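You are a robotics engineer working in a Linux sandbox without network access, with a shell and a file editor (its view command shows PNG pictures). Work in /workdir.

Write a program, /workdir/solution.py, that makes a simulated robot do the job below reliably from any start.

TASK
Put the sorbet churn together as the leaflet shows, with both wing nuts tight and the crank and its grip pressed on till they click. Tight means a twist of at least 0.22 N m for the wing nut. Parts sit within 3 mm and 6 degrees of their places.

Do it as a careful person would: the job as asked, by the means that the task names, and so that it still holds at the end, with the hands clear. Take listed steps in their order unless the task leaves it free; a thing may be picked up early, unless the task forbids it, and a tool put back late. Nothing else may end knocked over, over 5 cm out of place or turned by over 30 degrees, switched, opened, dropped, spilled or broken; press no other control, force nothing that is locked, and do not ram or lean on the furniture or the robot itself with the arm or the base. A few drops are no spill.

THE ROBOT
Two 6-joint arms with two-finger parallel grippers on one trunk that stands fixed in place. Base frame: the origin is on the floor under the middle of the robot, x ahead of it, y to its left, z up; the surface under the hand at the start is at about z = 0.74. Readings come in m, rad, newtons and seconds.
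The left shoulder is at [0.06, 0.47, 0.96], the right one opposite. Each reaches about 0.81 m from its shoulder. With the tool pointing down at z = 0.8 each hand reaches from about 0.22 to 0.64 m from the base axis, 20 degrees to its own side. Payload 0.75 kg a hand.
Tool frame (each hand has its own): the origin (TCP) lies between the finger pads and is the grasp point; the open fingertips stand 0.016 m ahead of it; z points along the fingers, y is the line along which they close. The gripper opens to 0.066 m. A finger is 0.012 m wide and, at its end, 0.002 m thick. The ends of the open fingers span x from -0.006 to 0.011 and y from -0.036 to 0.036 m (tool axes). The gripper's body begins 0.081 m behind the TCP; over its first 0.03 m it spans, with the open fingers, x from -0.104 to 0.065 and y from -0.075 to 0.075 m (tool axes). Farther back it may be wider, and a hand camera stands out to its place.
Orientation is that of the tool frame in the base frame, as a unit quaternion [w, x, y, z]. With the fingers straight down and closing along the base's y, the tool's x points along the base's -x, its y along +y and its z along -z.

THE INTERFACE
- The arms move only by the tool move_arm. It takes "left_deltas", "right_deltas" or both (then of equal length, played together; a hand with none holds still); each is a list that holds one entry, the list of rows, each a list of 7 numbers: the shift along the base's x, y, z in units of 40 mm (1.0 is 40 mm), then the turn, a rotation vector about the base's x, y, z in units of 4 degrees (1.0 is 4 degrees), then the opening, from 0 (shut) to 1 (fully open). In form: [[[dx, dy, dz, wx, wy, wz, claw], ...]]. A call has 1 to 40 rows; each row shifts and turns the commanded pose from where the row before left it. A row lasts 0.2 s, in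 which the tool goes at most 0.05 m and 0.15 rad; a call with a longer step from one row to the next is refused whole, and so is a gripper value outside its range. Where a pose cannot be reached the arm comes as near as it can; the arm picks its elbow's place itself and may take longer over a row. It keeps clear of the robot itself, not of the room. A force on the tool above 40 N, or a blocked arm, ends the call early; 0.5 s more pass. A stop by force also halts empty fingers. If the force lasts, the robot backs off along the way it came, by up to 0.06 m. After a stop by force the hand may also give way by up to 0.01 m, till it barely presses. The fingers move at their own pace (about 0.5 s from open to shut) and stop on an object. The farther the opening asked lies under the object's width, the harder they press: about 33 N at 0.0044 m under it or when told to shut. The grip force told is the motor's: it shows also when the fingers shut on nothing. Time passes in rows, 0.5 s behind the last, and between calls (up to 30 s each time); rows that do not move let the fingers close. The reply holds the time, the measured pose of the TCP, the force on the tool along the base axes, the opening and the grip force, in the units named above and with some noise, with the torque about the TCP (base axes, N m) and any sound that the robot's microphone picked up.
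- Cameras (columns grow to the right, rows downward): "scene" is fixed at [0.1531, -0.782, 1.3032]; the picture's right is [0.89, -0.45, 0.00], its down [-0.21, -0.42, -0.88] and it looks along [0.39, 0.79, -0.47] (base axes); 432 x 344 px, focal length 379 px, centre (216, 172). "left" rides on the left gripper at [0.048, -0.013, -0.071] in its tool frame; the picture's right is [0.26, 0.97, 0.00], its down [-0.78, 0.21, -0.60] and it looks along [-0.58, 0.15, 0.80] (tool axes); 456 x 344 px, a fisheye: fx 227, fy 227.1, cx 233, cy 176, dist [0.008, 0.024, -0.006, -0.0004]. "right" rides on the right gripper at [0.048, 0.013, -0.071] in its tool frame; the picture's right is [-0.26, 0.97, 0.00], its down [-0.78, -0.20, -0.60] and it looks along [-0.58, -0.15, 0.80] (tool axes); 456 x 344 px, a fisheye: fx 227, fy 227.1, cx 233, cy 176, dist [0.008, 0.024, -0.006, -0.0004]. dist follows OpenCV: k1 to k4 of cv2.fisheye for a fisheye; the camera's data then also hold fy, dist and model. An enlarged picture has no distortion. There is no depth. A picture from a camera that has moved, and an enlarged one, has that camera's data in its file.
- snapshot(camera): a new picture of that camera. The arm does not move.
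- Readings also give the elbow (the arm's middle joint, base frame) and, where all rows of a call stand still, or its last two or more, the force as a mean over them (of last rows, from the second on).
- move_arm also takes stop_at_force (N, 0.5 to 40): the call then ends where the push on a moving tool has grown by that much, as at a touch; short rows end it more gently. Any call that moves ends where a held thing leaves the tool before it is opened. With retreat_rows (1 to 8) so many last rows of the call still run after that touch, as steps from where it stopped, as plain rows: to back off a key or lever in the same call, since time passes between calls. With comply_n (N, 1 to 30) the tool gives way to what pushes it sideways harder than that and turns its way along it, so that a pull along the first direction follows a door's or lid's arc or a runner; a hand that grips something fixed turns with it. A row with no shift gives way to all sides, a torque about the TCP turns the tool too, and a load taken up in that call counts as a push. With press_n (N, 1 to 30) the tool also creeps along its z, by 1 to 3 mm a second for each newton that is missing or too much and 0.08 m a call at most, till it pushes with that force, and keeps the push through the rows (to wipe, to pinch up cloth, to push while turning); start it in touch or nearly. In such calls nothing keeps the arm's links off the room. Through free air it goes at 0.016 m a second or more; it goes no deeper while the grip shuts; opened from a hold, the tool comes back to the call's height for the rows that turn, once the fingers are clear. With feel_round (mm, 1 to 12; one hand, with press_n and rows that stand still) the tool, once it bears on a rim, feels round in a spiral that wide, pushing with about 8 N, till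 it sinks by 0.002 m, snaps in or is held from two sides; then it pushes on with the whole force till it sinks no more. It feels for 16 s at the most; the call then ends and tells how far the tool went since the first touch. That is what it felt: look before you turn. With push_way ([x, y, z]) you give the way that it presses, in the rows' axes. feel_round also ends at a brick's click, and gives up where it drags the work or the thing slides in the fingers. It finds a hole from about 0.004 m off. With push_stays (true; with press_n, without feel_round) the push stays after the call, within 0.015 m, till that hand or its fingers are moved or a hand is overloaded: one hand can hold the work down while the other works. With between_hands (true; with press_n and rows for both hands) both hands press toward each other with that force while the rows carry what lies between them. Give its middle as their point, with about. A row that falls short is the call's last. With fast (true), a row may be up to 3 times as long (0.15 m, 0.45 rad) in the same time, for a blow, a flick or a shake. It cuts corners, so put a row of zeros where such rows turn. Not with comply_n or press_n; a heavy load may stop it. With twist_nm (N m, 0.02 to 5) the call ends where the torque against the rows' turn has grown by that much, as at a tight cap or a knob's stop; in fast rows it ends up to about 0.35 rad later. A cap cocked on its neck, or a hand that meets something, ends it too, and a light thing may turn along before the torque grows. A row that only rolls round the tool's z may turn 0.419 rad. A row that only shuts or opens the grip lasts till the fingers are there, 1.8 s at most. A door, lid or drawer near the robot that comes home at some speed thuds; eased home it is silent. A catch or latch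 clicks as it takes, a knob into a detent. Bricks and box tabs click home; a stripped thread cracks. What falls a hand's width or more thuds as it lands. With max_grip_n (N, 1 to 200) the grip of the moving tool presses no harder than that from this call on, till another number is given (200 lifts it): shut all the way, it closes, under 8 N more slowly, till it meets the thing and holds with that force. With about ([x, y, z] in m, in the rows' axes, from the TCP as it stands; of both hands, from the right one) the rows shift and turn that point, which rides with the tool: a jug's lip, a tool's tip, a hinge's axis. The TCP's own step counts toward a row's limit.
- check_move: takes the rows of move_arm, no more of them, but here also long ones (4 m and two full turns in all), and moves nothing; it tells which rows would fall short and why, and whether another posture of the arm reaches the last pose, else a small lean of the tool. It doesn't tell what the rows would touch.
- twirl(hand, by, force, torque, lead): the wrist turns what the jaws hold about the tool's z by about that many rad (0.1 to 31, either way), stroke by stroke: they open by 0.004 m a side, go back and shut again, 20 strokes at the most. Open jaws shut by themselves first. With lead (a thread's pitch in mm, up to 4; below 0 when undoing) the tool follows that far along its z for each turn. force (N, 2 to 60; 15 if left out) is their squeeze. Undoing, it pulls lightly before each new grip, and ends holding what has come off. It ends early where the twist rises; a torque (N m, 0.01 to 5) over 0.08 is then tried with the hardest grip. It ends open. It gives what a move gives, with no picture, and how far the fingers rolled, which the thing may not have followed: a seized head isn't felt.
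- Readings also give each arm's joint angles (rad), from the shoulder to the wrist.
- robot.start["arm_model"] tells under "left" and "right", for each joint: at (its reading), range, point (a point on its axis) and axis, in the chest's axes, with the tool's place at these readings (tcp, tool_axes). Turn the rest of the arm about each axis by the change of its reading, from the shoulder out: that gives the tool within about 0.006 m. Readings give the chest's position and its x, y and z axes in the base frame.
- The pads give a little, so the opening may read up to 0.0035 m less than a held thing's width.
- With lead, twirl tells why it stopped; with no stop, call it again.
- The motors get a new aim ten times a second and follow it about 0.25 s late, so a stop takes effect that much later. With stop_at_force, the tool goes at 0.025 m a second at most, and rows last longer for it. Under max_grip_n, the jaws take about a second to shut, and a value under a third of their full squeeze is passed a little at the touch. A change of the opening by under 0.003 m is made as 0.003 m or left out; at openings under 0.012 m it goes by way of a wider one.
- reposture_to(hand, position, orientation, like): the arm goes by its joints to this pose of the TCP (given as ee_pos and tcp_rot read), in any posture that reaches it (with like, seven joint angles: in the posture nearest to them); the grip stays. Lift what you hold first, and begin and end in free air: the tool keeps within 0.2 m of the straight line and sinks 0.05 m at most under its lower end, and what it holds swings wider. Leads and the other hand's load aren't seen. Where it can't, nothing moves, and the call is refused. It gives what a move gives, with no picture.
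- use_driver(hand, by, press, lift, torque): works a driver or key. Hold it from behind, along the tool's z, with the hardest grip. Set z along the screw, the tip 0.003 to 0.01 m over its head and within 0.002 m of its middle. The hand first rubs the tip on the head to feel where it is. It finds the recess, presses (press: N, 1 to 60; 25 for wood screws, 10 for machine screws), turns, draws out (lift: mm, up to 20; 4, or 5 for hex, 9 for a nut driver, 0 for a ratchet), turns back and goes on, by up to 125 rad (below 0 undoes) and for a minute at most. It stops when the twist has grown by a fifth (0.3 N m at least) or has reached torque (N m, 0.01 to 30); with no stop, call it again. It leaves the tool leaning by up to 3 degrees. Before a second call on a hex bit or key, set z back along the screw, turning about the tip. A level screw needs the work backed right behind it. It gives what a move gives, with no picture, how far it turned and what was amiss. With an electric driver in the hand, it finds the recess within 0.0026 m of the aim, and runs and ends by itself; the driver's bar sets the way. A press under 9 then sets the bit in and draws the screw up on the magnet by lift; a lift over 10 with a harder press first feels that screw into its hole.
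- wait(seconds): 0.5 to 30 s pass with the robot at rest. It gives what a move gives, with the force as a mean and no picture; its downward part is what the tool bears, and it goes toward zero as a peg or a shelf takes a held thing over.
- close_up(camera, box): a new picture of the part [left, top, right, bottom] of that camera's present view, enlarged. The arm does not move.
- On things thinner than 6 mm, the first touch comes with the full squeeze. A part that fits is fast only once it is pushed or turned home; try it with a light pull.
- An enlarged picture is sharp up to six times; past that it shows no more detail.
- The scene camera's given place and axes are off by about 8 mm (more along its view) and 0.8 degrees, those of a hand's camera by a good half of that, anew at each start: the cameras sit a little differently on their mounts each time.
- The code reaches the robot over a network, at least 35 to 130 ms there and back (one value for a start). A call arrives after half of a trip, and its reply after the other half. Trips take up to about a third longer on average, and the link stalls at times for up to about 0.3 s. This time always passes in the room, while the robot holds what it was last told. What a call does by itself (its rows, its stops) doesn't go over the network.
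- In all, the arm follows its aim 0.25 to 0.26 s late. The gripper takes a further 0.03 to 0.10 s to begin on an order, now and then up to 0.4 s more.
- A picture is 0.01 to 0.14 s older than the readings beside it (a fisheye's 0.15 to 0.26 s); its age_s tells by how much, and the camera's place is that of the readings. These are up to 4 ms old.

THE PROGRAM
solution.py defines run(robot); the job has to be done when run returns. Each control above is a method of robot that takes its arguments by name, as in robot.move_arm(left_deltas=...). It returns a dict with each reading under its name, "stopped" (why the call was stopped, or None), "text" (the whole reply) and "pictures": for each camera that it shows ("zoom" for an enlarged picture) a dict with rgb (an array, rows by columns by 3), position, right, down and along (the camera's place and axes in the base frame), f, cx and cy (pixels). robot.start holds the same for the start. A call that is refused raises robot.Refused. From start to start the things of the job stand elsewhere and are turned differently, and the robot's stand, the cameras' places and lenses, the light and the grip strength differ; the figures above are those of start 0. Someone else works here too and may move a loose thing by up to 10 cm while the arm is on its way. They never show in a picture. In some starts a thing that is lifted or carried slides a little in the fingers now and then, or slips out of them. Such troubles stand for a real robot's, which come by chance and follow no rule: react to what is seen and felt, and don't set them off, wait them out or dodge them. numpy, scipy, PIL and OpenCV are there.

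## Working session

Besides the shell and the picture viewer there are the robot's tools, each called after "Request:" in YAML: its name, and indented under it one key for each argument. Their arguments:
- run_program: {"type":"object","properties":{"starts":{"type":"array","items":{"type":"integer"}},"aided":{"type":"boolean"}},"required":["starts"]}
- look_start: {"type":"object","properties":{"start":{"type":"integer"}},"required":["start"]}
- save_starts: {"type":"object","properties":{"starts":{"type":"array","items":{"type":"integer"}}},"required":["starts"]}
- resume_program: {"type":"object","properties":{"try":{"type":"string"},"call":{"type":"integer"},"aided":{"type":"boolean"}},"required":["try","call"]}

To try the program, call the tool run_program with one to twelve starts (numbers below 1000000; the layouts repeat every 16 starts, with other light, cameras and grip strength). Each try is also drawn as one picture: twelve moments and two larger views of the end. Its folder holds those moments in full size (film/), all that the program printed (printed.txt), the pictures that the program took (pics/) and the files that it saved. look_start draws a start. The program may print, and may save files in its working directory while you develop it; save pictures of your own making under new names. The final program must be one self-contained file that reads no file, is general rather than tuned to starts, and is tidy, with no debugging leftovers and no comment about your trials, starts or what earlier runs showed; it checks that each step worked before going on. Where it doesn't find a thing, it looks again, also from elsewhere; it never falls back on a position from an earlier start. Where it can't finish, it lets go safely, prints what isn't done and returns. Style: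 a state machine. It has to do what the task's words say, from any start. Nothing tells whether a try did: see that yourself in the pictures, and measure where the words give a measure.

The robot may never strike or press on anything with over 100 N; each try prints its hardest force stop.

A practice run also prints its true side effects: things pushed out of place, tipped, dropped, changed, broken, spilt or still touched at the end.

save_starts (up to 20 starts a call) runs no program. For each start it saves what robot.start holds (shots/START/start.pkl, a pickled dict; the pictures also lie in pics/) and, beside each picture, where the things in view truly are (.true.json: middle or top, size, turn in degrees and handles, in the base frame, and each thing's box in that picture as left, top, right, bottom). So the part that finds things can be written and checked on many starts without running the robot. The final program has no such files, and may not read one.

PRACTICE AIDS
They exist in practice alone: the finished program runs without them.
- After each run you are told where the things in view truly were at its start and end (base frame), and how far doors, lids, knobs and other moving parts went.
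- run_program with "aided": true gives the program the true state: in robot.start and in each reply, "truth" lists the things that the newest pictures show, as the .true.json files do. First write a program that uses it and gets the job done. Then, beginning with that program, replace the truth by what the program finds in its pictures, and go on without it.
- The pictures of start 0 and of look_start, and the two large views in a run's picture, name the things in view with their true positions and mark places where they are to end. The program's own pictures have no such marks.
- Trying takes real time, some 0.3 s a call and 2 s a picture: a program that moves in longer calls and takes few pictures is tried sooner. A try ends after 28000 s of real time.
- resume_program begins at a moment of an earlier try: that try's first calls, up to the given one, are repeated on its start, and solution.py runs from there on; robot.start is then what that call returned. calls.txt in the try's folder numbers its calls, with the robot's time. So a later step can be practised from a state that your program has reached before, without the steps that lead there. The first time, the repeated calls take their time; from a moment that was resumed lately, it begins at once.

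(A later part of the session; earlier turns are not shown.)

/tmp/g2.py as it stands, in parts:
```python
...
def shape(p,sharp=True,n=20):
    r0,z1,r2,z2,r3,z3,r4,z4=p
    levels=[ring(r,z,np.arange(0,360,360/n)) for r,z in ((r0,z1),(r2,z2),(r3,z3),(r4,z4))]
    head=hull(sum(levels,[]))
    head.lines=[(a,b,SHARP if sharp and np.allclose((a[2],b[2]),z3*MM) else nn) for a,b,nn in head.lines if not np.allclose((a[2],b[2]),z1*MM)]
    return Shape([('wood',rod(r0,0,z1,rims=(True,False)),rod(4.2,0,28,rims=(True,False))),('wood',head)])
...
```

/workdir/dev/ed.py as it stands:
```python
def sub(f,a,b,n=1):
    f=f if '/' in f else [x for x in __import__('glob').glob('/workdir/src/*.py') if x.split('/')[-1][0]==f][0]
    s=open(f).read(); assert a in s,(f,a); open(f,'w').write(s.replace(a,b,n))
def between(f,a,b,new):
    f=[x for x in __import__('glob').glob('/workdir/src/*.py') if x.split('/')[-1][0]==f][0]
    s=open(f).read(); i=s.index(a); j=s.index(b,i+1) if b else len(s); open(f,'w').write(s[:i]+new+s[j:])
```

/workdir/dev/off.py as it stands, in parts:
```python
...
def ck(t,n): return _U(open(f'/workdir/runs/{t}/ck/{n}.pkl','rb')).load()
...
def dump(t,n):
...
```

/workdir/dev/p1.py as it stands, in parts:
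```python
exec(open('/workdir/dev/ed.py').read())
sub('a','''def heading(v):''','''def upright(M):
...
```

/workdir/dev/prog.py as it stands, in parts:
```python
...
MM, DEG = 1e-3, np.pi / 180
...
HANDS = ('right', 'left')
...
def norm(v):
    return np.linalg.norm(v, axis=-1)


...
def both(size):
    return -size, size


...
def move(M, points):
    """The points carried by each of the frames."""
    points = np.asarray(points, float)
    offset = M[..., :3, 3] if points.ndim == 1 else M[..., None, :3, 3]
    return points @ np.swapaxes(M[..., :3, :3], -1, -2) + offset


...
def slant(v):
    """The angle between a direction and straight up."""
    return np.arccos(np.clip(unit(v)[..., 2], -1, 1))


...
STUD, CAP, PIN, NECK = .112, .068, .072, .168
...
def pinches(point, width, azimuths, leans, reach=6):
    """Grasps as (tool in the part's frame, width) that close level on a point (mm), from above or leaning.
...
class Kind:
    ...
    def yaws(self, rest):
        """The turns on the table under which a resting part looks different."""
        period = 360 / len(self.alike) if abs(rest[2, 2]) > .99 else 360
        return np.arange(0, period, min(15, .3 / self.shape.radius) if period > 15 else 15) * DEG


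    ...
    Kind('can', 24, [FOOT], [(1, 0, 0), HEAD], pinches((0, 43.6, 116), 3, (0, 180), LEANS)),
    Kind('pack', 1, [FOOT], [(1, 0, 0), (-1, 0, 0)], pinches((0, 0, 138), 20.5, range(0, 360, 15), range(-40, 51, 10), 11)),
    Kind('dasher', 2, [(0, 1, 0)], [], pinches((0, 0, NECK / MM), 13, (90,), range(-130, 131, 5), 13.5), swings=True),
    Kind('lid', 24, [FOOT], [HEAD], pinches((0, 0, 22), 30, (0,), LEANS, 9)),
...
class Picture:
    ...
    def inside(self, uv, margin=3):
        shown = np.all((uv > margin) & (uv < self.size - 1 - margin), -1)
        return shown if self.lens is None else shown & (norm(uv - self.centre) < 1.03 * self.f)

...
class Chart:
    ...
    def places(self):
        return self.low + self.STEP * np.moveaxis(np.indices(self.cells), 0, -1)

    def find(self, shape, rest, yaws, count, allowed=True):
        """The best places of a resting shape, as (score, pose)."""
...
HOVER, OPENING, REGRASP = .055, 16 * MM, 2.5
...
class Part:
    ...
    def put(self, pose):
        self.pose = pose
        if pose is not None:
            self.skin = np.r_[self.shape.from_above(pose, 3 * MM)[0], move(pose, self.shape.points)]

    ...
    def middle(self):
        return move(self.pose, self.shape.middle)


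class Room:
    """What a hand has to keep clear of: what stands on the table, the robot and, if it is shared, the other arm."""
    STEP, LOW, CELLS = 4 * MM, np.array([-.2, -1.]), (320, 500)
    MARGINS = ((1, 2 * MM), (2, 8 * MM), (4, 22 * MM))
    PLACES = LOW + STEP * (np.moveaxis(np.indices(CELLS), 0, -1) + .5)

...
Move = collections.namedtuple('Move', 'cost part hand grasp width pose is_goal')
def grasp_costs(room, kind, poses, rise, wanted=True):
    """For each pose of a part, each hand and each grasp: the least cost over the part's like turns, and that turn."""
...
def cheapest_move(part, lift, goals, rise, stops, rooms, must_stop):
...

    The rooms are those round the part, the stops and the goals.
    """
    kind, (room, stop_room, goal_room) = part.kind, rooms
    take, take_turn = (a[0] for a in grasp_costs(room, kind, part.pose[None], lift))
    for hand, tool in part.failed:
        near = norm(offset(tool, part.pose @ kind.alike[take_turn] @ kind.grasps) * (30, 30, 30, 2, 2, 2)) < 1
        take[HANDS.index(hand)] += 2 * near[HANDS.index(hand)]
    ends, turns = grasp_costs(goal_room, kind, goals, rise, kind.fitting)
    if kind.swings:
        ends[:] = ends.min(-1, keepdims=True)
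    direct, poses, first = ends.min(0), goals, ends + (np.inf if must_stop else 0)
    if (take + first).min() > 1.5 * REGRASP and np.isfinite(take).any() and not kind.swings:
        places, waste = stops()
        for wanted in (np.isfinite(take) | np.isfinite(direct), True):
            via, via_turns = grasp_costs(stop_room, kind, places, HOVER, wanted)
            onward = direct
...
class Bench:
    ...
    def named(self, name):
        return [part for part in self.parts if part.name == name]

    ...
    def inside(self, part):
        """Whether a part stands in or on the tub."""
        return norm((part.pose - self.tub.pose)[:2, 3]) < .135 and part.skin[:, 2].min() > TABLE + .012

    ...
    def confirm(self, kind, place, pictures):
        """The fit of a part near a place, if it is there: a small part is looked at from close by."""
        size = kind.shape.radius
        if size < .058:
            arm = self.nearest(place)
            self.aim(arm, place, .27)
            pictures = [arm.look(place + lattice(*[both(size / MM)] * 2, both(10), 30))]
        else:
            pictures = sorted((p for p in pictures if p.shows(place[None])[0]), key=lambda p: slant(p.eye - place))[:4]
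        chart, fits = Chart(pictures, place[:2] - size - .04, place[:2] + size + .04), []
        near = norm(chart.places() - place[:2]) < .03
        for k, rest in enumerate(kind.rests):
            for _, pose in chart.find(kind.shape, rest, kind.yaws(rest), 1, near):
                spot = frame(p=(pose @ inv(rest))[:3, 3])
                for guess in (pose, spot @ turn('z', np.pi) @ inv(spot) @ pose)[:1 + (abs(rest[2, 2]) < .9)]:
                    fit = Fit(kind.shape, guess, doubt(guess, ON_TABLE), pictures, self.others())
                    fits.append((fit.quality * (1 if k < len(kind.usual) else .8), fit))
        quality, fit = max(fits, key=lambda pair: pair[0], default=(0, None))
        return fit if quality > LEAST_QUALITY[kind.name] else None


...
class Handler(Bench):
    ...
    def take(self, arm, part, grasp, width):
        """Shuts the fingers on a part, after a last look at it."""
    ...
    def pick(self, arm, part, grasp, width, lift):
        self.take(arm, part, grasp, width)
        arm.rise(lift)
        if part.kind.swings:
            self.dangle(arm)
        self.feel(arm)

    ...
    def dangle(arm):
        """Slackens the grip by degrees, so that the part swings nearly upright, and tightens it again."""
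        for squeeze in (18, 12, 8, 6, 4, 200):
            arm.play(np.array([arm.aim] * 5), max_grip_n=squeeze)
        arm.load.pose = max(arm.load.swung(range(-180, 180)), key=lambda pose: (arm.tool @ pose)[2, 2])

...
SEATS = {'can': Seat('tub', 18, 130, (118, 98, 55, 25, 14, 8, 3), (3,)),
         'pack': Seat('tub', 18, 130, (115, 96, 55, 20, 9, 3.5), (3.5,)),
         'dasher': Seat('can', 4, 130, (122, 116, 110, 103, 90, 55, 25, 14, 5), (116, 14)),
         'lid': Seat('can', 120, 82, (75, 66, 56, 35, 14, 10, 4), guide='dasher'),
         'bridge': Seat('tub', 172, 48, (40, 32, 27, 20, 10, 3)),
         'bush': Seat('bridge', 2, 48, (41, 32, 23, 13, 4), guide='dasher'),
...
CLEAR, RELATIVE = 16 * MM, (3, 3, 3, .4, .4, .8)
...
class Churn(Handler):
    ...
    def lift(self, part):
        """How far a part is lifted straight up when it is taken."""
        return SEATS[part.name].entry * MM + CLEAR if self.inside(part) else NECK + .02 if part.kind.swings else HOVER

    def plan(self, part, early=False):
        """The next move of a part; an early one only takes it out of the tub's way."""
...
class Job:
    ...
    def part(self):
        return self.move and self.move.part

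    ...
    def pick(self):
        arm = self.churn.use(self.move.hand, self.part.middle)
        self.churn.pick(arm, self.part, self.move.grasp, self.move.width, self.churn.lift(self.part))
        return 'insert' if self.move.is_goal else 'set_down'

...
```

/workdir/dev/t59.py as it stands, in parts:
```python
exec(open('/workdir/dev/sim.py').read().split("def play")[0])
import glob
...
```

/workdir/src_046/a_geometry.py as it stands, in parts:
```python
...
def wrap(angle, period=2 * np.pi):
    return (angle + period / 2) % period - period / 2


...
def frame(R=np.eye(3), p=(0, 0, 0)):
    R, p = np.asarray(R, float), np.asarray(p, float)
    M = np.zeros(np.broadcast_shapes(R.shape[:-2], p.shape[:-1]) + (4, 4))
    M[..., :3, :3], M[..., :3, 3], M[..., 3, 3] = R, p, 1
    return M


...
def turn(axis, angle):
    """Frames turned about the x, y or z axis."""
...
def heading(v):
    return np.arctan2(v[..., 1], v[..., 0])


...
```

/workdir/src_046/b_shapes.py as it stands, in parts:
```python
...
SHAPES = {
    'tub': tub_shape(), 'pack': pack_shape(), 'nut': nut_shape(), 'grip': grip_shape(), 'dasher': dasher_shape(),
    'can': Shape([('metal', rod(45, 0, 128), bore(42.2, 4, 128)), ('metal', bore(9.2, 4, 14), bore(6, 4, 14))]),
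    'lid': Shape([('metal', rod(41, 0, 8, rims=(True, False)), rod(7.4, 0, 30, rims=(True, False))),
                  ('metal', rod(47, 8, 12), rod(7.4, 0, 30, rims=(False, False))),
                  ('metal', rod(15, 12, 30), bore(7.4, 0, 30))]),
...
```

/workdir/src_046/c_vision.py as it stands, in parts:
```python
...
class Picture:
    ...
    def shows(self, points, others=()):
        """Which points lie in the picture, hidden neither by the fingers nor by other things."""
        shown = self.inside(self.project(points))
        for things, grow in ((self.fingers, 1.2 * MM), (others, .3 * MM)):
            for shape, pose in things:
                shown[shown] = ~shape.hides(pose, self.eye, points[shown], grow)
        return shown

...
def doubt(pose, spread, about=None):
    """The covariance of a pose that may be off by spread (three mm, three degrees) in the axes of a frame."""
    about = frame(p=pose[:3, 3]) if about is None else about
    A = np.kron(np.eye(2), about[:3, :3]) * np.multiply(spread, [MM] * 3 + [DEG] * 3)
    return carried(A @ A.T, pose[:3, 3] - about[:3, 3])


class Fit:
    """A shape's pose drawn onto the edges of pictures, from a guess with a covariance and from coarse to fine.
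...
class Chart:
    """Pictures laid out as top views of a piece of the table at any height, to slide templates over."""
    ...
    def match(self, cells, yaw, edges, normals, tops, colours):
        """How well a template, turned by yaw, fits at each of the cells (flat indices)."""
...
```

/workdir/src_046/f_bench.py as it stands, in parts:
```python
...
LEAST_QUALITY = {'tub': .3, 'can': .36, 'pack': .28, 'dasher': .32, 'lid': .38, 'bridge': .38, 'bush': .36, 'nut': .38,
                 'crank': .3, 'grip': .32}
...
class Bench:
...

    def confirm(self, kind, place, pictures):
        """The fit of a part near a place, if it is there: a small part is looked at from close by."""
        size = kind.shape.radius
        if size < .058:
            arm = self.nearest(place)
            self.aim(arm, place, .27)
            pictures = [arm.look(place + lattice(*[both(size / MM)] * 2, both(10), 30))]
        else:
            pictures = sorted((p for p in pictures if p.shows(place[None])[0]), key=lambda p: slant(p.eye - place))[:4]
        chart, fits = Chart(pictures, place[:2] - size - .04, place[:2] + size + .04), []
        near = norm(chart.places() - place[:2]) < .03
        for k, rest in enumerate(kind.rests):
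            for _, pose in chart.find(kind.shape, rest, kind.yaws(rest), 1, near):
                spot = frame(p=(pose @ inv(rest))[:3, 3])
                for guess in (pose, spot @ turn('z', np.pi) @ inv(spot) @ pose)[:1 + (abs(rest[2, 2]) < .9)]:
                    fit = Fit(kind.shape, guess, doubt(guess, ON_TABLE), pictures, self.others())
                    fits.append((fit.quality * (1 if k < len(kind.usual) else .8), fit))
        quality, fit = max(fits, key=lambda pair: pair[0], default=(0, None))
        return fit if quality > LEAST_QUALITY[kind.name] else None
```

View /workdir/v/a.png

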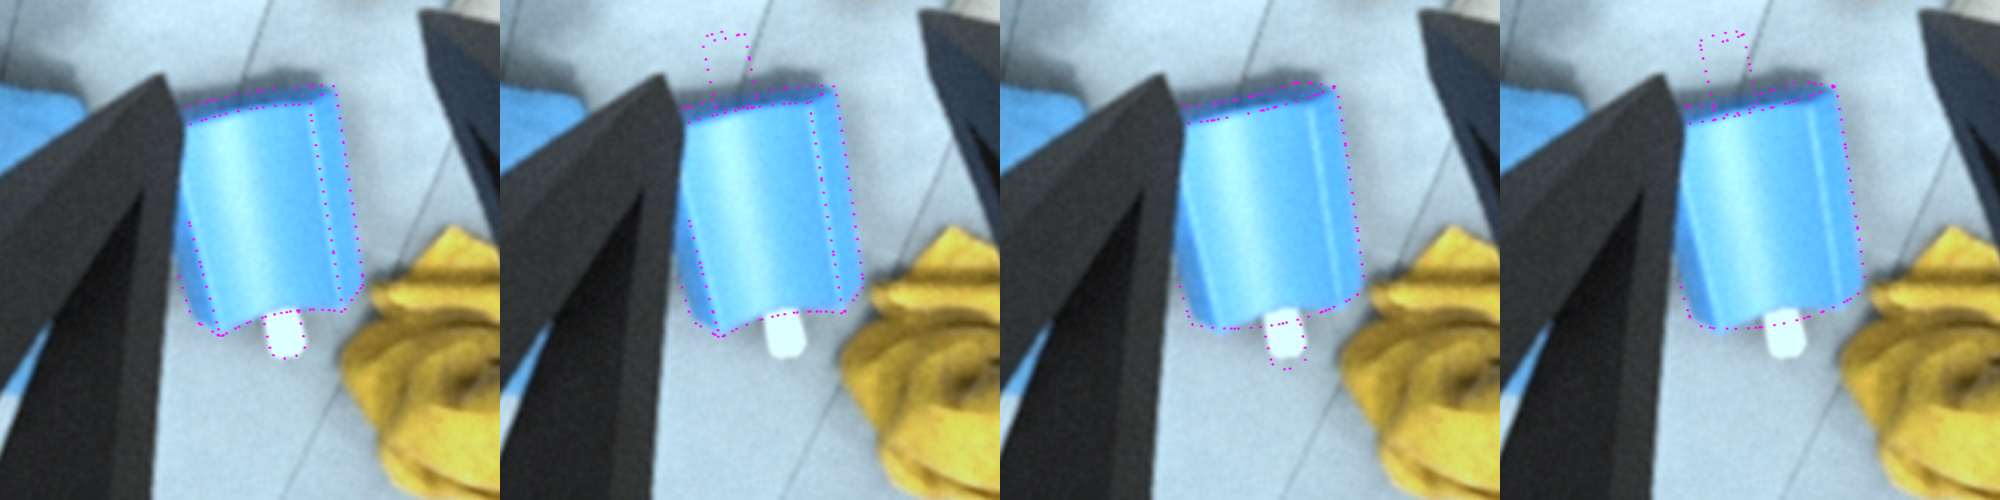

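```bash
cd /workdir; cat > v/e.py <<'E'
exec(open('/workdir/dev/ed.py').read())
sub('f',"""        near = norm(chart.places() - place[:2]) < .03
        for k, rest in enumerate(kind.rests):
            for _, pose in chart.find(kind.shape, rest, kind.yaws(rest), 1, near):
""","""        away = norm(chart.places() - place[:2])
        for k, rest in enumerate(kind.rests):
            weight, reach = (1, .03) if k < len(kind.usual) else (.8, max(.03, .6 * size))
            for _, pose in chart.find(kind.shape, rest, kind.yaws(rest), 1, away < reach):
""")
sub('f',"fits.append((fit.quality * (1 if k < len(kind.usual) else .8), fit))","fits.append((weight * fit.quality, fit))")
sub('b',"""pinches((0, 0, 138), 20.5, range(0, 360, 15), range(-40, 51, 10), 11)),
""","""pinches((0, 0, 138), 20.5, range(0, 360, 15), range(-40, 51, 10), 11),
         pinches((0, 0, 134), 20.5, (0, 180), [k * lean for lean in range(75, 141, 5) for k in both(1)], 12)),
""")
sub('e',"""        return move(self.pose, self.shape.middle)

""","""        return move(self.pose, self.shape.middle)

    @property
    def has_fallen(self):
        \"\"\"Whether it is a pack that lies on its side. That is hung from its cap and stood up before anything else.\"\"\"
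        return self.name == 'pack' and self.pose[2, 2] < .5

""")
sub('e',"""    ends, turns = grasp_costs(goal_room""","""    if part.has_fallen:
        h, g = np.unravel_index(take.argmin(), take.shape)
        return Move(take.min() + REGRASP, part, HANDS[h], kind.grasps[g], kind.widths[g], part.pose, False)
    ends, turns = grasp_costs(goal_room""")
sub('g',"""        if part.kind.swings:
            self.dangle(arm)""","""        if part.kind.swings or part.has_fallen:
            self.dangle(arm)""")
sub('h',"""        return SEATS[part.name].entry * MM + CLEAR if self.inside(part) else NECK + .02 if part.kind.swings else HOVER
""","""        if self.inside(part):
            return SEATS[part.name].entry * MM + CLEAR
        return NECK + .02 if part.kind.swings or part.has_fallen else HOVER
""")
sub('i',"return 'insert' if self.move.is_goal else 'set_down'","return 'insert' if self.move.is_goal else 'put_back' if self.part.has_fallen else 'set_down'")
E
python3 v/e.py; cat > v/t.py <<'E'
__name__='x';exec(open('/workdir/dev/sim.py').read())
job=ck('046_start66',482);c=job.churn
p=[p for p in c.named('pack') if not p.fitted][0]
name,guess,cov,pose,pics,others=dump('046_start66',344)
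p.put(None)
for place in (move(guess,p.shape.middle),np.array([.607,-.451,.76]),np.array([.59,-.47,.76])):
    f=c.confirm(p.kind,place,pics);print(f.quality,f.pose[:3,3]/MM,f.pose[:3,2])
p.put(f.pose)
t=time.time();m=c.plan(p);print(m.cost,m.hand,slant(-(p.pose@m.grasp)[:3,2])/DEG,slant(-m.grasp[:3,2])/DEG,time.time()-t)
E
python3 v/t.py; cat build.py; cat dev/e2.py; cat dev/cfg.py; cat dev/prog.py
```

```text
0.5066047322303614 [ 581.9 -448.2  754.5] [ 0.5 -0.9 -0. ]
0.406246911267852 [ 638.4 -548.4  753.8] [-0.5  0.9 -0. ]
0.40512159696750116 [ 638.5 -548.4  753.8] [-0.5  0.9 -0. ]
3.8790727078894642 right 40.81663617940982 50.00000000004808 1.8140594959259033
import glob,sys
s=''.join(open(f).read() for f in sorted(glob.glob('/workdir/src/*.py')))
open('/workdir/dev/prog.py','w').write(s)
if len(sys.argv)>1:
    open('/workdir/solution.py','w').write(s+('' if sys.argv[1]=='final' else '\n\n'+open('/workdir/dev/'+sys.argv[1]+'.py').read().replace('#HOOK',open('/workdir/dev/hook.py').read())))
print(s.count('\n'),'lines')
exec(open('/workdir/dev/hook.py').read())
def run(robot):
    robot,job=begin(robot)
    job=job or Job(robot)
    cfg=dict(globals());exec(open('/workdir/dev/cfg.py').read(),cfg)
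    b=job.churn
    try:
        cfg.get('prep',lambda job:0)(job)
        while job.state:
            m=job.move
            checkpoint(job,job.state+(f' {m.part.name} {m.hand} cost{m.cost:.1f} lean{slant(-(m.part.pose@m.grasp)[:3,2])/DEG:.0f}/{slant(-(m.pose@m.grasp)[:3,2])/DEG:.0f} {m.part.pose[:2,3]/MM}->{m.pose[:2,3]/MM}' if job.state=='pick' else ''))
            if cfg['stop'](job): break
            job.step()
    except Exception as e:
        import traceback;L(traceback.format_exc());print('CRASH',job.state,repr(e),[(f.name,f.lineno) for f in traceback.extract_tb(e.__traceback__)][-3:])
    if 'after' in cfg:
        try: cfg['after'](job,robot)
        except Exception as e:
            import traceback;L(traceback.format_exc());print('CRASH after',repr(e))
    if b.bare is not None: showmap(b)
def stop(job): return sum(job.mishaps.values())>12
"""Puts the sorbet churn together.

The hand cameras first calibrate the arms on the tub and find the parts. The tub is drawn to where the right hand
can stand upright over both studs. Then each part is picked up, measured in the fingers, lined up by sight, set in
its place and checked. `Job` at the end of the file is the state machine; lengths are metres unless marked mm.
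"""
import collections
import itertools

import cv2
import numpy as np
from scipy.linalg import block_diag
from scipy.optimize import least_squares
from scipy.spatial import ConvexHull
from scipy.spatial.transform import Rotation

cv2.setNumThreads(1)
MM, DEG = 1e-3, np.pi / 180
TABLE = .74
UP = np.array([0., 0., 1.])
HANDS = ('right', 'left')


class Trouble(Exception):
    """A step that did not work as it should."""


# ---------------------------------------------------------------------------------------------------- geometry

def norm(v):
    return np.linalg.norm(v, axis=-1)


def unit(v):
    return v / (norm(v)[..., None] + 1e-12)


def wrap(angle, period=2 * np.pi):
    return (angle + period / 2) % period - period / 2


def both(size):
    return -size, size


def frame(R=np.eye(3), p=(0, 0, 0)):
    R, p = np.asarray(R, float), np.asarray(p, float)
    M = np.zeros(np.broadcast_shapes(R.shape[:-2], p.shape[:-1]) + (4, 4))
    M[..., :3, :3], M[..., :3, 3], M[..., 3, 3] = R, p, 1
    return M


def shift(x=0., y=0., z=0.):
    return frame(p=np.stack(np.broadcast_arrays(x, y, z), -1))


def turn(axis, angle):
    """Frames turned about the x, y or z axis."""
    i, j = {'x': (1, 2), 'y': (2, 0), 'z': (0, 1)}[axis]
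    M = np.tile(np.eye(4), np.shape(angle) + (1, 1))
    M[..., i, i] = M[..., j, j] = np.cos(angle)
    M[..., j, i], M[..., i, j] = np.sin(angle), -np.sin(angle)
    return M


def inv(M):
    R = np.swapaxes(M[..., :3, :3], -1, -2)
    return frame(R, -(R @ M[..., :3, 3:])[..., 0])


def move(M, points):
    """The points carried by each of the frames."""
    points = np.asarray(points, float)
    offset = M[..., :3, 3] if points.ndim == 1 else M[..., None, :3, 3]
    return points @ np.swapaxes(M[..., :3, :3], -1, -2) + offset


def nudged(M, step):
    """M shifted by step[:3] and turned about its own origin by step[3:], both in the outer frame's axes."""
    return frame(Rotation.from_rotvec(step[3:]).as_matrix() @ M[:3, :3], M[:3, 3] + step[:3])


def offset(A, B):
    """The step that nudges A into B."""
    R, way = B[..., :3, :3] @ np.swapaxes(A[..., :3, :3], -1, -2), B[..., :3, 3] - A[..., :3, 3]
    return np.concatenate([way, Rotation.from_matrix(R.reshape(-1, 3, 3)).as_rotvec().reshape(way.shape)], -1)


def raised(M, height):
    return shift(z=height) @ M


def backed(tool, length):
    return tool @ shift(z=-length)


def flat(M):
    """The pose that stands upright on the table under M."""
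    return shift(*M[:2, 3], TABLE) @ turn('z', heading(M[:, 0]))


def upright(M):
    """The pose that stands upright where M stands."""
    return raised(flat(M), M[2, 3] - TABLE)


def heading(v):
    return np.arctan2(v[..., 1], v[..., 0])


def slant(v):
    """The angle between a direction and straight up."""
    return np.arccos(np.clip(unit(v)[..., 2], -1, 1))


# -------------------------------------------------------------------------------------------------- kinematics

SHOULDER = {'left': np.array([.06, .47, .96]), 'right': np.array([.06, -.47, .96])}
SIDE = {'left': -1, 'right': 1}
ELBOW, FOREARM, WRIST = (.05955, .3), .3, .1998
Q_LOW = np.array([-2.9, -1.7, .55, -2.4, .08, -2.95])
Q_HIGH = np.array([2.9, 1.235, 2.95, 2.4, 2.05, 2.95])
DOWN = turn('y', np.pi)
PLATE = .165, .815  # the front and the top of the plate that carries the arms
# The robot keeps about these balls round a hand (x, y, z, radius) off its own body.
HAND_BALLS = np.array([(x, k * y, z, radius) for k in both(1) for x, y, z, radius in (
    (2, 34, 4, 25), (0, 35, -43, 43), (0, 44, -82, 46), (60, 15, -69, 12), (-94, 14, -117, 30), (0, 0, -164, 49))]) * MM


def links(hand, q):
    """The frames of the upper arm, the forearm and the tool for joint angles q."""
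    q, s = np.moveaxis(q, -1, 0), SIDE[hand]
    upper = frame(p=SHOULDER[hand]) @ turn('z', s * q[0]) @ turn('y', q[1])
    fore = upper @ shift(ELBOW[0], 0, ELBOW[1]) @ turn('y', q[2])
    wrist = fore @ shift(z=FOREARM) @ turn('z', s * q[3]) @ turn('y', q[4])
    return upper, fore, wrist @ turn('z', s * q[5]) @ shift(z=WRIST)


def forward(hand, q):
    return links(hand, q)[2]


def inverse(hand, M):
    """Joint angles for tool poses; a pose out of reach gives a stretched elbow, which `within` rejects."""
    w = M[..., :3, 3] - WRIST * M[..., :3, 2] - SHOULDER[hand]
    upper, bend = np.hypot(*ELBOW), np.arctan2(*ELBOW)
    e = np.arccos(np.clip((norm(w) ** 2 - upper ** 2 - FOREARM ** 2) / (2 * upper * FOREARM), -1, 1))
    lift = slant(w) - np.arctan2(FOREARM * np.sin(e), upper + FOREARM * np.cos(e))
    W = turn('y', -lift - e) @ turn('z', -heading(w)) @ M
    s = SIDE[hand]
    return np.stack([s * heading(w), lift - bend, e + bend, s * heading(W[..., 2]), slant(W[..., :3, 2]),
                     s * np.arctan2(W[..., 2, 1], -W[..., 2, 0])], -1)


def within(q, spare=0.):
    return np.all((q > Q_LOW + spare) & (q < Q_HIGH - spare), -1)


def from_body(hand, q):
    """How far a hand stays from the plate that carries the arms, from its arm's foot and from its upper arm."""
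    upper, _, tool = links(hand, q)
    balls, own = move(tool, HAND_BALLS[:, :3]), move(inv(upper) @ tool, HAND_BALLS[:, :3])
    foot, z = norm(balls[..., :2] - SHOULDER[hand][:2]), balls[..., 2]
    beyond = [(balls[..., 0] - PLATE[0], z - PLATE[1]), (foot - .097, z - .872), (foot - .072, z - .93),
              (norm(own[..., :2]) - .03, abs(own[..., 2] - .15) - .15)]
    return (np.linalg.norm(np.maximum(beyond, 0), axis=1).min(0) - HAND_BALLS[:, 3]).min(-1)


# ------------------------------------------------------------------------------------------------------ shapes

COLOURS = ('blue', 'green', 'red', 'yellow', 'wood', 'pale', 'metal', 'dark')
SHARP = np.zeros((2, 3))


class Convex:
    """A convex piece: half-spaces, cut by a round wall about the z of its frame if it has a radius."""

    def __init__(self, planes, radius=None, pose=np.eye(4)):
        self.planes, self.radius, self.pose = np.array(planes, float), radius, pose
        self.lines, self.circles = [], []

    def moved(self, M):
        piece = Convex(self.planes, self.radius, M @ self.pose)
        piece.lines, piece.circles = self.lines, self.circles
        return piece

    def span(self, eye, points, grow, widen):
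        """Where the rays from eye to the points enter and leave the piece, as fractions of their length."""
        R, p = self.pose[:3, :3], self.pose[:3, 3]
        o, d = (eye - p) @ R, (points - eye) @ R
        rate = d @ self.planes[:, :3].T
        rate[rate == 0] = 1e-12
        t = (grow - self.planes[:, 3] - o @ self.planes[:, :3].T) / rate
        a, b = np.where(rate < 0, t, -9.).max(1), np.where(rate > 0, t, 9.).min(1)
        if self.radius:
            o, d = o[..., :2], d[:, :2] + 1e-9
            A, B = (d * d).sum(1), (d * o).sum(1)
            disc = B * B - A * ((o * o).sum(-1) - (self.radius + widen) ** 2)
            root = np.sqrt(np.maximum(disc, 0))
            a, b = np.maximum(a, (-B - root) / A), np.where(disc > 0, np.minimum(b, (root - B) / A), -9.)
        return a, b


def hull(corners, pose=np.eye(4)):
    """The convex piece with these corners (mm). A blunt edge carries its faces' normals: it shows only in outline."""
    corners = np.array(corners, float) * MM
    faces = ConvexHull(corners)
    piece = Convex(np.unique(faces.equations.round(7), axis=0), None, pose)
    for i, triangle in enumerate(faces.simplices):
        for k, j in enumerate(faces.neighbors[i]):
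            normals = faces.equations[[i, j], :3]
            if i < j and normals[0] @ normals[1] < .999:
                piece.lines.append((*corners[np.delete(triangle, k)], normals * (normals[0] @ normals[1] > .64)))
    return piece


def box(xs, ys, zs, pose=np.eye(4)):
    return hull(list(itertools.product(xs, ys, zs)), pose)


def rod(radius, bottom, top, x=0., rims=(True, True)):
    """An upright cylinder (mm); rims tells which of its two rims show as edges."""
    piece = Convex([(0, 0, -1, bottom * MM), (0, 0, 1, -top * MM)], radius * MM, shift(x * MM))
    piece.circles = [z * MM for z, shows in zip((bottom, top), rims) if shows]
    return piece


def bore(radius, bottom, top, x=0.):
    """A hole of which only the upper rim shows."""
    return rod(radius, bottom, top, x, (False, True))


def ring(radius, z, angles):
    return [(radius * np.cos(a * DEG), radius * np.sin(a * DEG), z) for a in angles]


class Shape:
    """Solids, each (colour, body, holes...), with points along their edges."""

    def __init__(self, solids, step=MM):
        self.solids, self.walls, runs, faces = solids, [], [], []

        def spread(length):
            n = max(2, int(length / step))
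            return (np.arange(n) + .5) / n

        for colour, body, *holes in solids:
            for piece in (body, *holes):
                own = [(a + np.outer(.04 + .92 * spread(norm(b - a)), b - a), unit(b - a), normals)
                       for a, b, normals in piece.lines]
                for z in piece.circles:
                    a = 2 * np.pi * spread(2 * np.pi * piece.radius)
                    own.append((np.c_[piece.radius * np.cos(a), piece.radius * np.sin(a), z + 0 * a],
                                np.c_[-np.sin(a), np.cos(a), 0 * a], SHARP))
                for p, d, normals in own:
                    faces += [normals @ piece.pose[:3, :3].T] * len(p)
                    runs.append((move(piece.pose, p), np.broadcast_to(d, p.shape) @ piece.pose[:3, :3].T,
                                 np.full(len(p), COLOURS.index(colour)), np.full(len(p), len(runs))))
            if body.radius:
                bottom, top = body.planes[0, 3], -body.planes[1, 3]
                self.walls.append((body, bottom + (top - bottom) * spread(top - bottom), COLOURS.index(colour)))
        self.fixed = [np.concatenate(column) for column in zip(*runs)]
        self.points, self.faces = self.fixed[0], np.array(faces)
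        self.middle = (self.points.min(0) + self.points.max(0)) / 2
        self.radius = norm(self.points - self.middle).max() + 2 * MM

    def edges(self, eye):
        """Edge points, directions, colours and edge numbers as seen from eye, with the outlines of round walls."""
        shown = (self.faces * (eye - self.points)[:, None]).sum(-1).prod(-1) <= 0
        runs = [[column[shown] for column in self.fixed]]
        for body, z, colour in self.walls:
            o = move(inv(body.pose), eye)
            half = np.arccos(min(1., body.radius / (norm(o[:2]) + 1e-9)))
            for a in heading(o) + np.array(both(half)) if half > .2 else ():
                points = move(body.pose @ turn('z', a), np.c_[body.radius + 0 * z, 0 * z, z])
                runs.append((points, np.tile(body.pose[:3, 2], (len(z), 1)), np.full(len(z), colour),
                             np.full(len(z), self.fixed[3][-1] + len(runs))))
        return [np.concatenate(column) for column in zip(*runs)]

    def strike(self, eye, points, grow=-.15 * MM):
        """How far along each ray from eye to a point the shape begins (1: it does not), and its colour there."""
        first, colours = np.ones(len(points)), np.full(len(points), -1)
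        eye = np.broadcast_to(eye, points.shape)
        d = points - eye
        t = np.clip((d * (self.middle - eye)).sum(1) / (d * d).sum(1), 0, 1)
        near = np.flatnonzero(norm(eye + t[:, None] * d - self.middle) < self.radius + max(grow, 0))
        eye, points = eye[near], points[near]
        for colour, body, *holes in self.solids if len(near) else ():
            a, b = body.span(eye, points, grow, grow)
            a = np.maximum(a, 0)
            for hole in holes:
                into, out = hole.span(eye, points, abs(grow) + 1e-6, 1e-6 - grow)
                a = np.where((into <= a) & (out > a), out, a)
            hit = (a < b) & (a < first[near])
            first[near[hit]], colours[near[hit]] = a[hit], COLOURS.index(colour)
        return first, colours

    def hides(self, pose, eye, points, grow=-.15 * MM):
        """Which of the points the shape hides from the eye when it stands at pose."""
        back = inv(pose)
        return self.strike(move(back, eye), move(back, points), grow)[0] < 1

    def from_above(self, pose, step):
        """The points where upright rays on a grid meet the shape, and its colours there."""
        points = move(pose, self.points)
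        low, high = points.min(0) - MM, points.max(0) + MM
        x, y = np.meshgrid(*[np.arange(low[k] + .6 * step, high[k], step) for k in range(2)])
        top, bottom = (np.c_[x.ravel(), y.ravel(), np.full(x.size, z)] for z in (high[2], low[2]))
        t, colours = self.strike(move(inv(pose), top), move(inv(pose), bottom), 0)
        return (top + t[:, None] * (bottom - top))[t < 1], colours[t < 1]


def tub_shape():
    inside = rod(85.5, 18, 140, rims=(False, False))
    return Shape([('wood', rod(96.3, 0, 140), bore(85.5, 18, 140)),
                  ('wood', rod(97.4, 18.5, 36), inside), ('wood', rod(97.4, 105, 122), inside)]
< truncated lines 348-2125 >
...nut, -6, .3, .5)
                elif self.stroke(arm, nut, 1.95, .05, TIGHT):
                    return
        raise Trouble('the nut does not get tight')

    @staticmethod
    def click(arm):
        """Presses down, harder and harder, and tells whether that was heard to click. It stops if the fingers slide."""
        top = None
        for force in (7, 13, 18, 22, 26, 29):
            arm.press(force)
            top = top or arm.tool[2, 3]
            if arm.clicked or top - arm.tool[2, 3] > 9 * MM:
                break
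        arm.ease()
        return arm.clicked

    def push_home(self, part):
        """Presses on the top of a part that is on its seat, with the fingertips; tells whether it clicks."""
        height, gap = TOPS[part.name]
        tools = np.array([part.pose @ turn('z', a) @ pinch for a in np.arange(4) * np.pi / 2
                          for pinch, _ in pinches((0, 0, height), 0, (0,), (0, 8), 17)])
        costs = np.array([self.room(part).cost(hand, tools, gap * MM, HOVER) for hand in HANDS])
        if costs.min() == np.inf:
            raise Trouble(f'no hand reaches the top of the {part.name}')
        arm, grasp = self.use(HANDS[costs.min(1).argmin()]), inv(part.pose) @ tools[costs.min(0).argmin()]
        self.travel(arm, inverse(arm.hand, raised(part.pose @ grasp, .04)))
        self.sight(arm, part)
        arm.grip(gap * MM)
        arm.reach(raised(part.pose @ grasp, .015))
        arm.settle(raised(part.pose @ grasp, 3 * MM), close=.8 * MM)
        arm.heard = ''
        clicked = self.click(arm)
        arm.rise(HOVER)
        arm.grip(OPEN)
        return clicked

    def askew(self, crank):
        """The turn that sets the crank across the bridge, with its pin toward the right arm."""
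        near = heading(SHOULDER['right'] - crank.pose[:3, 3])
        return wrap(near + wrap(heading(self.tub.pose[:, 1]) - near, np.pi) - heading(crank.pose[:, 0]))

    def square_crank(self, crank):
        """Takes the crank by its hub and turns it across the bridge, as far as a hand can."""
        angle, width = self.askew(crank), crank.kind.widths[0]
        turns = turn('z', np.linspace(0, angle, int(abs(angle) / (4 * DEG)) + 2))
        grip, room, ways = self.named('grip')[0], self.room(crank, *self.named('dasher')), []
        for hand, grasp in itertools.product(HANDS, crank.kind.grasps[crank.kind.fitting]):
            tools = upright(crank.pose) @ turns @ grasp
            costs, q = room.cost(hand, tools, width + OPENING, HOVER), inverse(hand, tools)
            done = int(np.cumprod((costs < np.inf) & (abs(np.diff(q, axis=0, prepend=q[:1])).max(1) < .3)).sum())
            if done > 1:
                ways.append((.1 * (len(turns) - done) + costs[:done].max(), hand, grasp, turns[:done]))
        if not ways:
            raise Trouble('no hand can turn the crank')
        _, hand, grasp, turns = min(ways, key=lambda way: way[0])
        arm, on_crank = self.use(hand), inv(crank.pose) @ grip.pose
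        self.take(arm, crank, grasp, width)
        axis = frame(p=move(arm.tool, arm.load.pose[:3, 3]))
        arm.follow(inverse(hand, axis @ turns @ inv(axis) @ arm.tool), .08)
        self.release(arm)
        if grip.fast:
            grip.put(crank.pose @ on_crank)
        arm.grip(OPEN)
        self.find_tub(arm)
        self.watch(self.other(arm))

    # ---- checking and recovering

    def miss(self, part):
        """The step from the nearest seat to a part."""
        return offset(self.nearest_seat(part, part.pose), part.pose)

    def look_down(self, point, direction=None):
        """Takes the right hand's camera over a point of the churn, and the left one's to its side."""
        self.watch(self.arms['left'])
        self.aim(self.arms['right'], point, .25, direction)

    def check(self, part):
        """Measures a part that has been let go in the churn. Of a pack only the top shows; it is taken to stand upright."""
        if part.name == 'pack':
            part.put(upright(part.pose))
            self.look_down(move(part.pose, (0, 0, .12)))
        pictures = self.views(move(part.pose, part.shape.points), part, part.pose)
        tilt = {'pack': .05, 'dasher': 3}.get(part.name, 1.5)
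        pose = self.measure(part, self.likely(part), (2, 2, 2, tilt, tilt, 3), pictures)
        if pose is None:
            raise Lost(part)
        part.put(pose)
        if part.name == 'grip' and part.fast:
            crank = self.named('crank')[0]
            crank.put(crank.pose @ turn('z', heading(move(inv(crank.pose), pose[:3, 3]))))

    def sits(self, part):
        """Whether a part is in its place. The dasher leans till the lid holds it."""
        miss, allowed = self.miss(part), min(1.6 + .25 * part.shifts, 2.6) if part.name in ROOMY else 4
        return (norm(miss[:2]) < allowed * MM and abs(miss[2]) < 3 * MM
                and norm(miss[3:5]) < (6.5 if part.name == 'dasher' else 4) * DEG
                and (part.name != 'pack' or abs(miss[5]) < 4.5 * DEG))

    def needs_shifting(self, part):
        """Whether a part stands on the tub's floor, so near to its place that a small shift brings it there."""
        miss = self.miss(part)
        return (part.name in ROOMY and part.shifts < 6 and norm(miss[:2]) < 8 * MM and abs(miss[2]) < 3 * MM
                and norm(miss[3:5]) < 2 * DEG)

    def is_started(self, part):
        """Whether a part that has to be fastened is on its stud, shaft or pin."""
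        miss = self.miss(part)
        return norm(miss[:2]) < 4 * MM and miss[2] < (SEATS[part.name].entry - 4) * MM and norm(miss[3:5]) < 12 * DEG

    def back_out(self, arm):
        """Lifts a hand, and what it holds, clear of what is round it."""
        if arm.load:
            arm.load.part.put(arm.tool @ arm.load.pose)
            lowest = arm.load.part.skin[:, 2].min()
            top = self.room().grown[2][Room.cell(arm.load.part.skin)].max()
            if lowest < top:
                arm.rise(top - lowest + 5 * MM)
            return
        if arm.claw == 0:
            arm.grip(arm.spread)
        if self.room().over(move(arm.tool, hand_points(arm.gap)), 2).min() < .02:
            arm.rise(HOVER)

    def find_in_churn(self, part):
        """Looks for a part in its nearest seat and over it; tells whether it is there."""
        last = part.pose
        part.put(self.seated(part))
        self.look_down(part.middle, np.array([-.3, -.4, 1]))
        try:
            self.check(part)
        except Lost:
            part.put(last)
        return part.pose is not last

    def find_again(self, part):
        """Looks for a part that is not where it was: in its seat if it may be there, else round about."""
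        if part is self.tub or norm((part.pose - self.seated(part))[:2, 3]) < .04:
            self.find_tub(self.use('left' if self.arms['right'].load else 'right'))
            if part is self.tub or self.find_in_churn(part) or part.fast or part.fitted:
                return
        near = part.middle * (1, 1, 0) + UP * TABLE
        part.put(None)
        self.search(near)


# --------------------------------------------------------------------------------------------------------- job

ORDER = ('can', 'pack', 'dasher', 'lid', 'bridge', 'bush', 'nut', 'crank', 'grip')
FASTENING = {'nut': 'screw', 'crank': 'click', 'grip': 'click'}
PATIENCE = 8


class Job:
    """The state machine. Each state is a method that returns the name of the next one."""

    def __init__(self, robot):
        self.churn, self.state, self.move = Churn(robot), 'survey', None
        self.trouble, self.mishaps, self.freed, self.turns = None, collections.Counter(), set(), 0

    @property
    def arm(self):
        return self.churn.arms[self.move.hand]

    @property
    def part(self):
        return self.move and self.move.part

    def step(self):
        try:
            self.state = getattr(self, self.state)()
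        except (Trouble, ValueError) as trouble:
            print(f'{self.state}: {trouble}')
            self.trouble = trouble
            self.mishaps[self.part] += 1
            self.state = 'recover' if self.mishaps[self.part] < PATIENCE else 'finish'

    def survey(self):
        self.churn.survey(self.churn.calibrate())
        return 'choose'

    def choose(self):
        """Picks the next step of the leaflet."""
        churn = self.churn
        churn.search()
        if not any(churn.inside(part) for part in churn.standing()) and not churn.tub_is_handy():
            return 'draw_tub'
        churn.reserved, crank = np.zeros((0, 3)), churn.named('crank')[0]
        if crank.fast and abs(churn.askew(crank)) > 3 * DEG and self.turns < 7:
            self.move = Move(0, crank, 'right', None, None, crank.pose, True)
            return 'square'
        for name in ORDER:
            parts = [part for part in churn.named(name) if not part.fitted]
            for part in parts:
                if part.fast or name not in FASTENING and churn.sits(part):
                    part.fitted = True
                    return 'choose'
                if name in FASTENING and churn.is_started(part) and (name == 'nut' or self.mishaps[part] % 3 < 2):
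                    self.move = Move(0, part, 'right', None, None, part.pose, True)
                    return 'screw' if name == 'nut' else 'push_home'
            if parts:
                moves = [churn.plan(part) for part in parts]
                if all(move.cost == np.inf for move in moves):
                    moves += [churn.plan(other, early=True) for other in churn.crowding(parts)]
                return self.begin(moves)
        return 'finish'

    def begin(self, moves):
        self.move = min(moves, key=lambda move: move.cost)
        if self.move.cost == np.inf:
            raise Trouble(f'no hand can move the {self.part.name}')
        return 'adjust' if self.move.is_goal and self.churn.needs_shifting(self.part) else 'pick'

    def draw_tub(self):
        """Draws the tub nearer; first moves what stands in its way, and what it would hem in."""
        churn = self.churn
        plan = churn.plan_draw()
        churn.reserve(*plan[1:])
        parts = churn.in_the_way()
        if parts:
            wide = [part for part in parts if part.name in ('can', 'lid')]
            moves = [churn.plan(part, early=True) for part in wide]
            if all(move.cost == np.inf for move in moves):
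                moves += [churn.plan(part, early=True) for part in parts if part not in wide]
            return self.begin(moves)
        for part in [part for part in churn.hemmed_in() if part not in self.freed]:
            self.freed.add(part)
            way = churn.plan(part, early=True)
            if way.cost < np.inf:
                return self.begin([way])
        churn.draw(*plan)
        return 'choose'

    def pick(self):
        arm = self.churn.use(self.move.hand, self.part.middle)
        self.churn.pick(arm, self.part, self.move.grasp, self.move.width, self.churn.lift(self.part))
        return 'insert' if self.move.is_goal else 'set_down'

    def set_down(self):
        self.churn.set_down(self.churn.use(self.move.hand, self.move.pose[:3, 3]), self.move.pose)
        return 'choose'

    def insert(self):
        self.churn.insert(self.arm, self.churn.choose_seat(self.arm))
        return FASTENING.get(self.part.name, 'let_go')

    def adjust(self):
        self.churn.adjust(self.churn.use(self.move.hand, self.part.middle), self.part, self.move.grasp, self.move.width)
        return 'let_go'

    def screw(self):
        churn, nut = self.churn, self.part
        if self.arm.load:
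            churn.start_nut(self.arm)
        churn.screw(self.arm, nut)
        nut.fast = True
        nut.put(churn.seated(nut))
        self.arm.rise(HOVER)
        self.arm.grip(OPEN)
        churn.find_tub(self.arm)
        return 'choose'

    def click(self):
        churn, part, arm = self.churn, self.part, self.arm
        part.fast = churn.click(arm)
        if not part.fast and churn.height(arm, churn.nearest_seat(part, arm.tool @ arm.load.pose)) < -6 * MM:
            raise Trouble(f'the {part.name} has missed its seat')
        return 'let_go'

    def push_home(self):
        self.part.fast = self.churn.push_home(self.part)
        if not self.part.fast:
            raise Trouble(f'the {self.part.name} does not click')
        return 'check'

    def square(self):
        self.turns += 1
        self.churn.square_crank(self.part)
        return 'check'

    def let_go(self):
        self.churn.release(self.arm)
        self.arm.grip(OPEN)
        return 'check'

    def check(self):
        self.churn.check(self.part)
        if not self.churn.sits(self.part) and not self.churn.needs_shifting(self.part):
            raise Trouble(f'the {self.part.name} is beside its place')
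        return 'choose'

    def recover(self):
        """Frees the hands, and finds out where things are."""
        churn, part = self.churn, self.part
        for arm in churn.arms.values():
            if arm.load and (arm.load.part is churn.tub or arm.load.part.fast):
                self.trouble = Lost(arm.unload())
                arm.relax()
            elif arm.load and not arm.load.fills(arm.gap):
                self.trouble = Lost(arm.unload())
            churn.back_out(arm)
        if not churn.surveyed:
            return 'survey'
        if isinstance(self.trouble, Lost):
            churn.find_again(self.trouble.part)
        elif part in churn.standing() and part.name in FASTENING and churn.inside(part):
            churn.find_again(part)
        if not (part and self.arm.load):
            return 'choose'
        churn.feel(self.arm)
        again = self.move.is_goal and self.mishaps[part] % 3 and not isinstance(self.trouble, Misgrasp)
        return 'insert' if again else 'put_back'

    def put_back(self):
        self.churn.put_back(self.churn.use(self.move.hand))
        self.churn.find_tub(self.arm)
        return 'choose'

    def finish(self):
        """Sets down what a hand still holds, takes the hands clear and tells what is not done."""
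        churn = self.churn
        for arm in sorted(churn.arms.values(), key=lambda arm: not arm.load):
            if arm.load and (arm.load.part is churn.tub or arm.load.part.fast or not arm.load.fills(arm.gap)):
                arm.unload()
            for action in (churn.back_out, churn.put_back, churn.lower, churn.park):
                try:
                    if arm.load or action in (churn.back_out, churn.park):
                        action(arm)
                except (Trouble, ValueError) as trouble:
                    print(f'finish: {trouble}')
        undone = [part.name for name in ORDER for part in churn.named(name) if not part.fitted]
        print('Not fitted: ' + ', '.join(undone) if undone else 'The churn is put together.')


def run(robot):
    job = Job(robot)
    while job.state:
        job.step()
```

```bash
cd /workdir; cat > v/e.py <<'E'
exec(open('/workdir/dev/ed.py').read())
sub('f',"def confirm(self, kind, place, pictures):","def confirm(self, kind, place, pictures, may_move=True):")
sub('f',"""        return fit if quality > LEAST_QUALITY[kind.name] else None
""","""        if quality < LEAST_QUALITY[kind.name]:
            return None
        middle = move(fit.pose, kind.shape.middle)
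        return self.confirm(kind, middle, pictures, False) if may_move and norm((middle - place)[:2]) > .032 else fit
""")
sub('f',"""        \"\"\"The fit of a part near a place, if it is there: a small part is looked at from close by.\"\"\"
""","""        \"\"\"The fit of a part near a place, if it is there: a small part is looked at from close by.

        One that is found well beside that place is sought once more round where it seems to be.
        \"\"\"
""")
sub('f',"""            pictures = sorted((p for p in pictures if p.shows(place[None])[0]), key=lambda p: slant(p.eye - place))[:4]
        chart, fits = Chart(pictures, place[:2] - size - .04, place[:2] + size + .04), []
""","""            pictures = sorted((p for p in pictures if p.shows(place[None])[0]), key=lambda p: slant(p.eye - place))[:4]
        chart, fits = Chart(pictures, place[:2] - size - .05, place[:2] + size + .05), []
""")
E
python3 v/e.py; python3 build.py; python3 v/t.py
```

```text
2450 lines
0.5061762420077713 [ 581.9 -448.2  754.5] [ 0.5 -0.9 -0. ]
0.5038867584728708 [ 581.9 -448.2  754.5] [ 0.5 -0.9 -0. ]
0.5052450278792214 [ 581.9 -448.2  754.5] [ 0.5 -0.9 -0. ]
3.58875951344633 right 28.936612320776362 119.99999999996692 0.016105175018310547
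```

```bash
cd /workdir; cat > v/t2.py <<'E'
exec(open('/workdir/dev/off.py').read())
import glob,re
from multiprocessing import Pool
def one(f):
    t=f.split('/')[-2];lines=open(f).read().split('\n');part=None;calls={};state=None
    for l in lines:
        if l.startswith('== '):
            w=l.split();state=w[1]
            if state=='pick': part=w[2]
        m=re.match(r'  fit(\d+) #(\d+) dasher',l)
        if m and part=='crank' and state=='insert': calls.setdefault(m[2],int(m[1]))
    out=[];y0=None
    for c,n in list(calls.items())[:3]:
        name,guess,cov,pose,pics,others=dump(t,n)
        if y0 is None: y0=heading(guess[:,0])
        P=frame(turn('z',y0)[:3,:3],guess[:3,3])
        fits=[Fit(SHAPES['dasher'],g,doubt(g,(.5,.5,.5,.15,.15,3)),pics,others) for g in P@turn('z',np.array((0,-11,11,-22,22,-34,34,45))*DEG)]
        d=[wrap(heading(x.pose[:,0])-y0)/DEG for x in fits]
        far=max((k for k in range(8) if abs(d[k]-d[0])>6),key=lambda k:fits[k].quality)
        out.append(f'{fits[0].quality:.2f}@{d[0]:+.0f} {fits[far].quality:.2f}@{d[far]:+.0f}')
    return t+' '+' | '.join(out)
with Pool(6) as p: print('\n'.join(p.map(one,sorted(glob.glob('/workdir/runs/04[56]_*/log.txt')))))
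E
nproc; time python3 v/t2.py
```

```text
2
045_start35 0.00@+0 0.00@-11 | 0.16@+1 0.13@+8
045_start41 0.53@-0 0.53@+6 | 0.51@+0 0.49@+7
045_start42 0.52@+0 0.41@+18 | 0.39@+1 0.39@-11 | 0.37@+1 0.35@-10
045_start43 0.42@-0 0.44@+8 | 0.43@-1 0.43@+8 | 0.41@-1 0.43@+8
045_start48 0.46@+1 0.44@-8 | 0.46@-0 0.46@+7 | 0.50@+1 0.49@-9
045_start49 0.47@+1 0.47@-6 | 0.43@+2 0.43@-6 | 0.44@+1 0.46@+8
045_start50 0.49@+1 0.46@+10 | 0.07@-1 0.11@+22 | 0.13@+1 0.25@+9
045_start53 0.49@-0 0.51@+7 | 0.44@+1 0.39@-6
045_start60 0.52@-1 0.50@+10 | 0.50@-0 0.49@-8 | 0.39@-0 0.43@-7
045_start61 0.54@+1 0.54@-6 | 0.45@-0 0.37@+23
045_start62 0.00@+0 0.07@-22 | 0.00@+0 0.07@-21 | 0.00@+0 0.00@-11
045_start63 0.47@+1 0.49@-8 | 0.46@+1 0.42@-8 | 0.38@+1 0.46@+33
046_start64 0.39@-1 0.34@+10 | 0.37@-0 0.37@-7
046_start65 0.50@+2 0.52@-8 | 0.51@+1 0.49@-10
046_start66 
046_start67 0.22@+2 0.21@+9 | 0.44@-1 0.46@+8 | 0.47@-0 0.45@+8
046_start68 0.54@-2 0.52@+6 | 0.50@+1 0.50@-6
046_start69 0.54@+0 0.47@-6 | 0.48@-0 0.42@+11
046_start70 0.48@-1 0.43@+8 | 0.41@-0 0.39@+9 | 0.33@+1 0.35@+9
046_start71 0.17@+2 0.15@+34 | 0.31@-0 0.32@+9 | 0.20@+0 0.18@-34
046_start72 0.51@+2 0.44@-8 | 0.40@+2 0.39@+46
046_start73 0.48@+1 0.51@-8 | 0.48@+1 0.48@-8 | 0.45@+1 0.46@-8
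046_start74 0.52@+1 0.47@+13 | 0.51@-0 0.51@+8 | 0.50@-1 0.44@+37
046_start75 0.45@+0 0.39@+20 | 0.47@-0 0.38@+13 | 0.44@-1 0.39@+14
real	0m43.913s
user	1m23.387s
sys	0m0.493s
```

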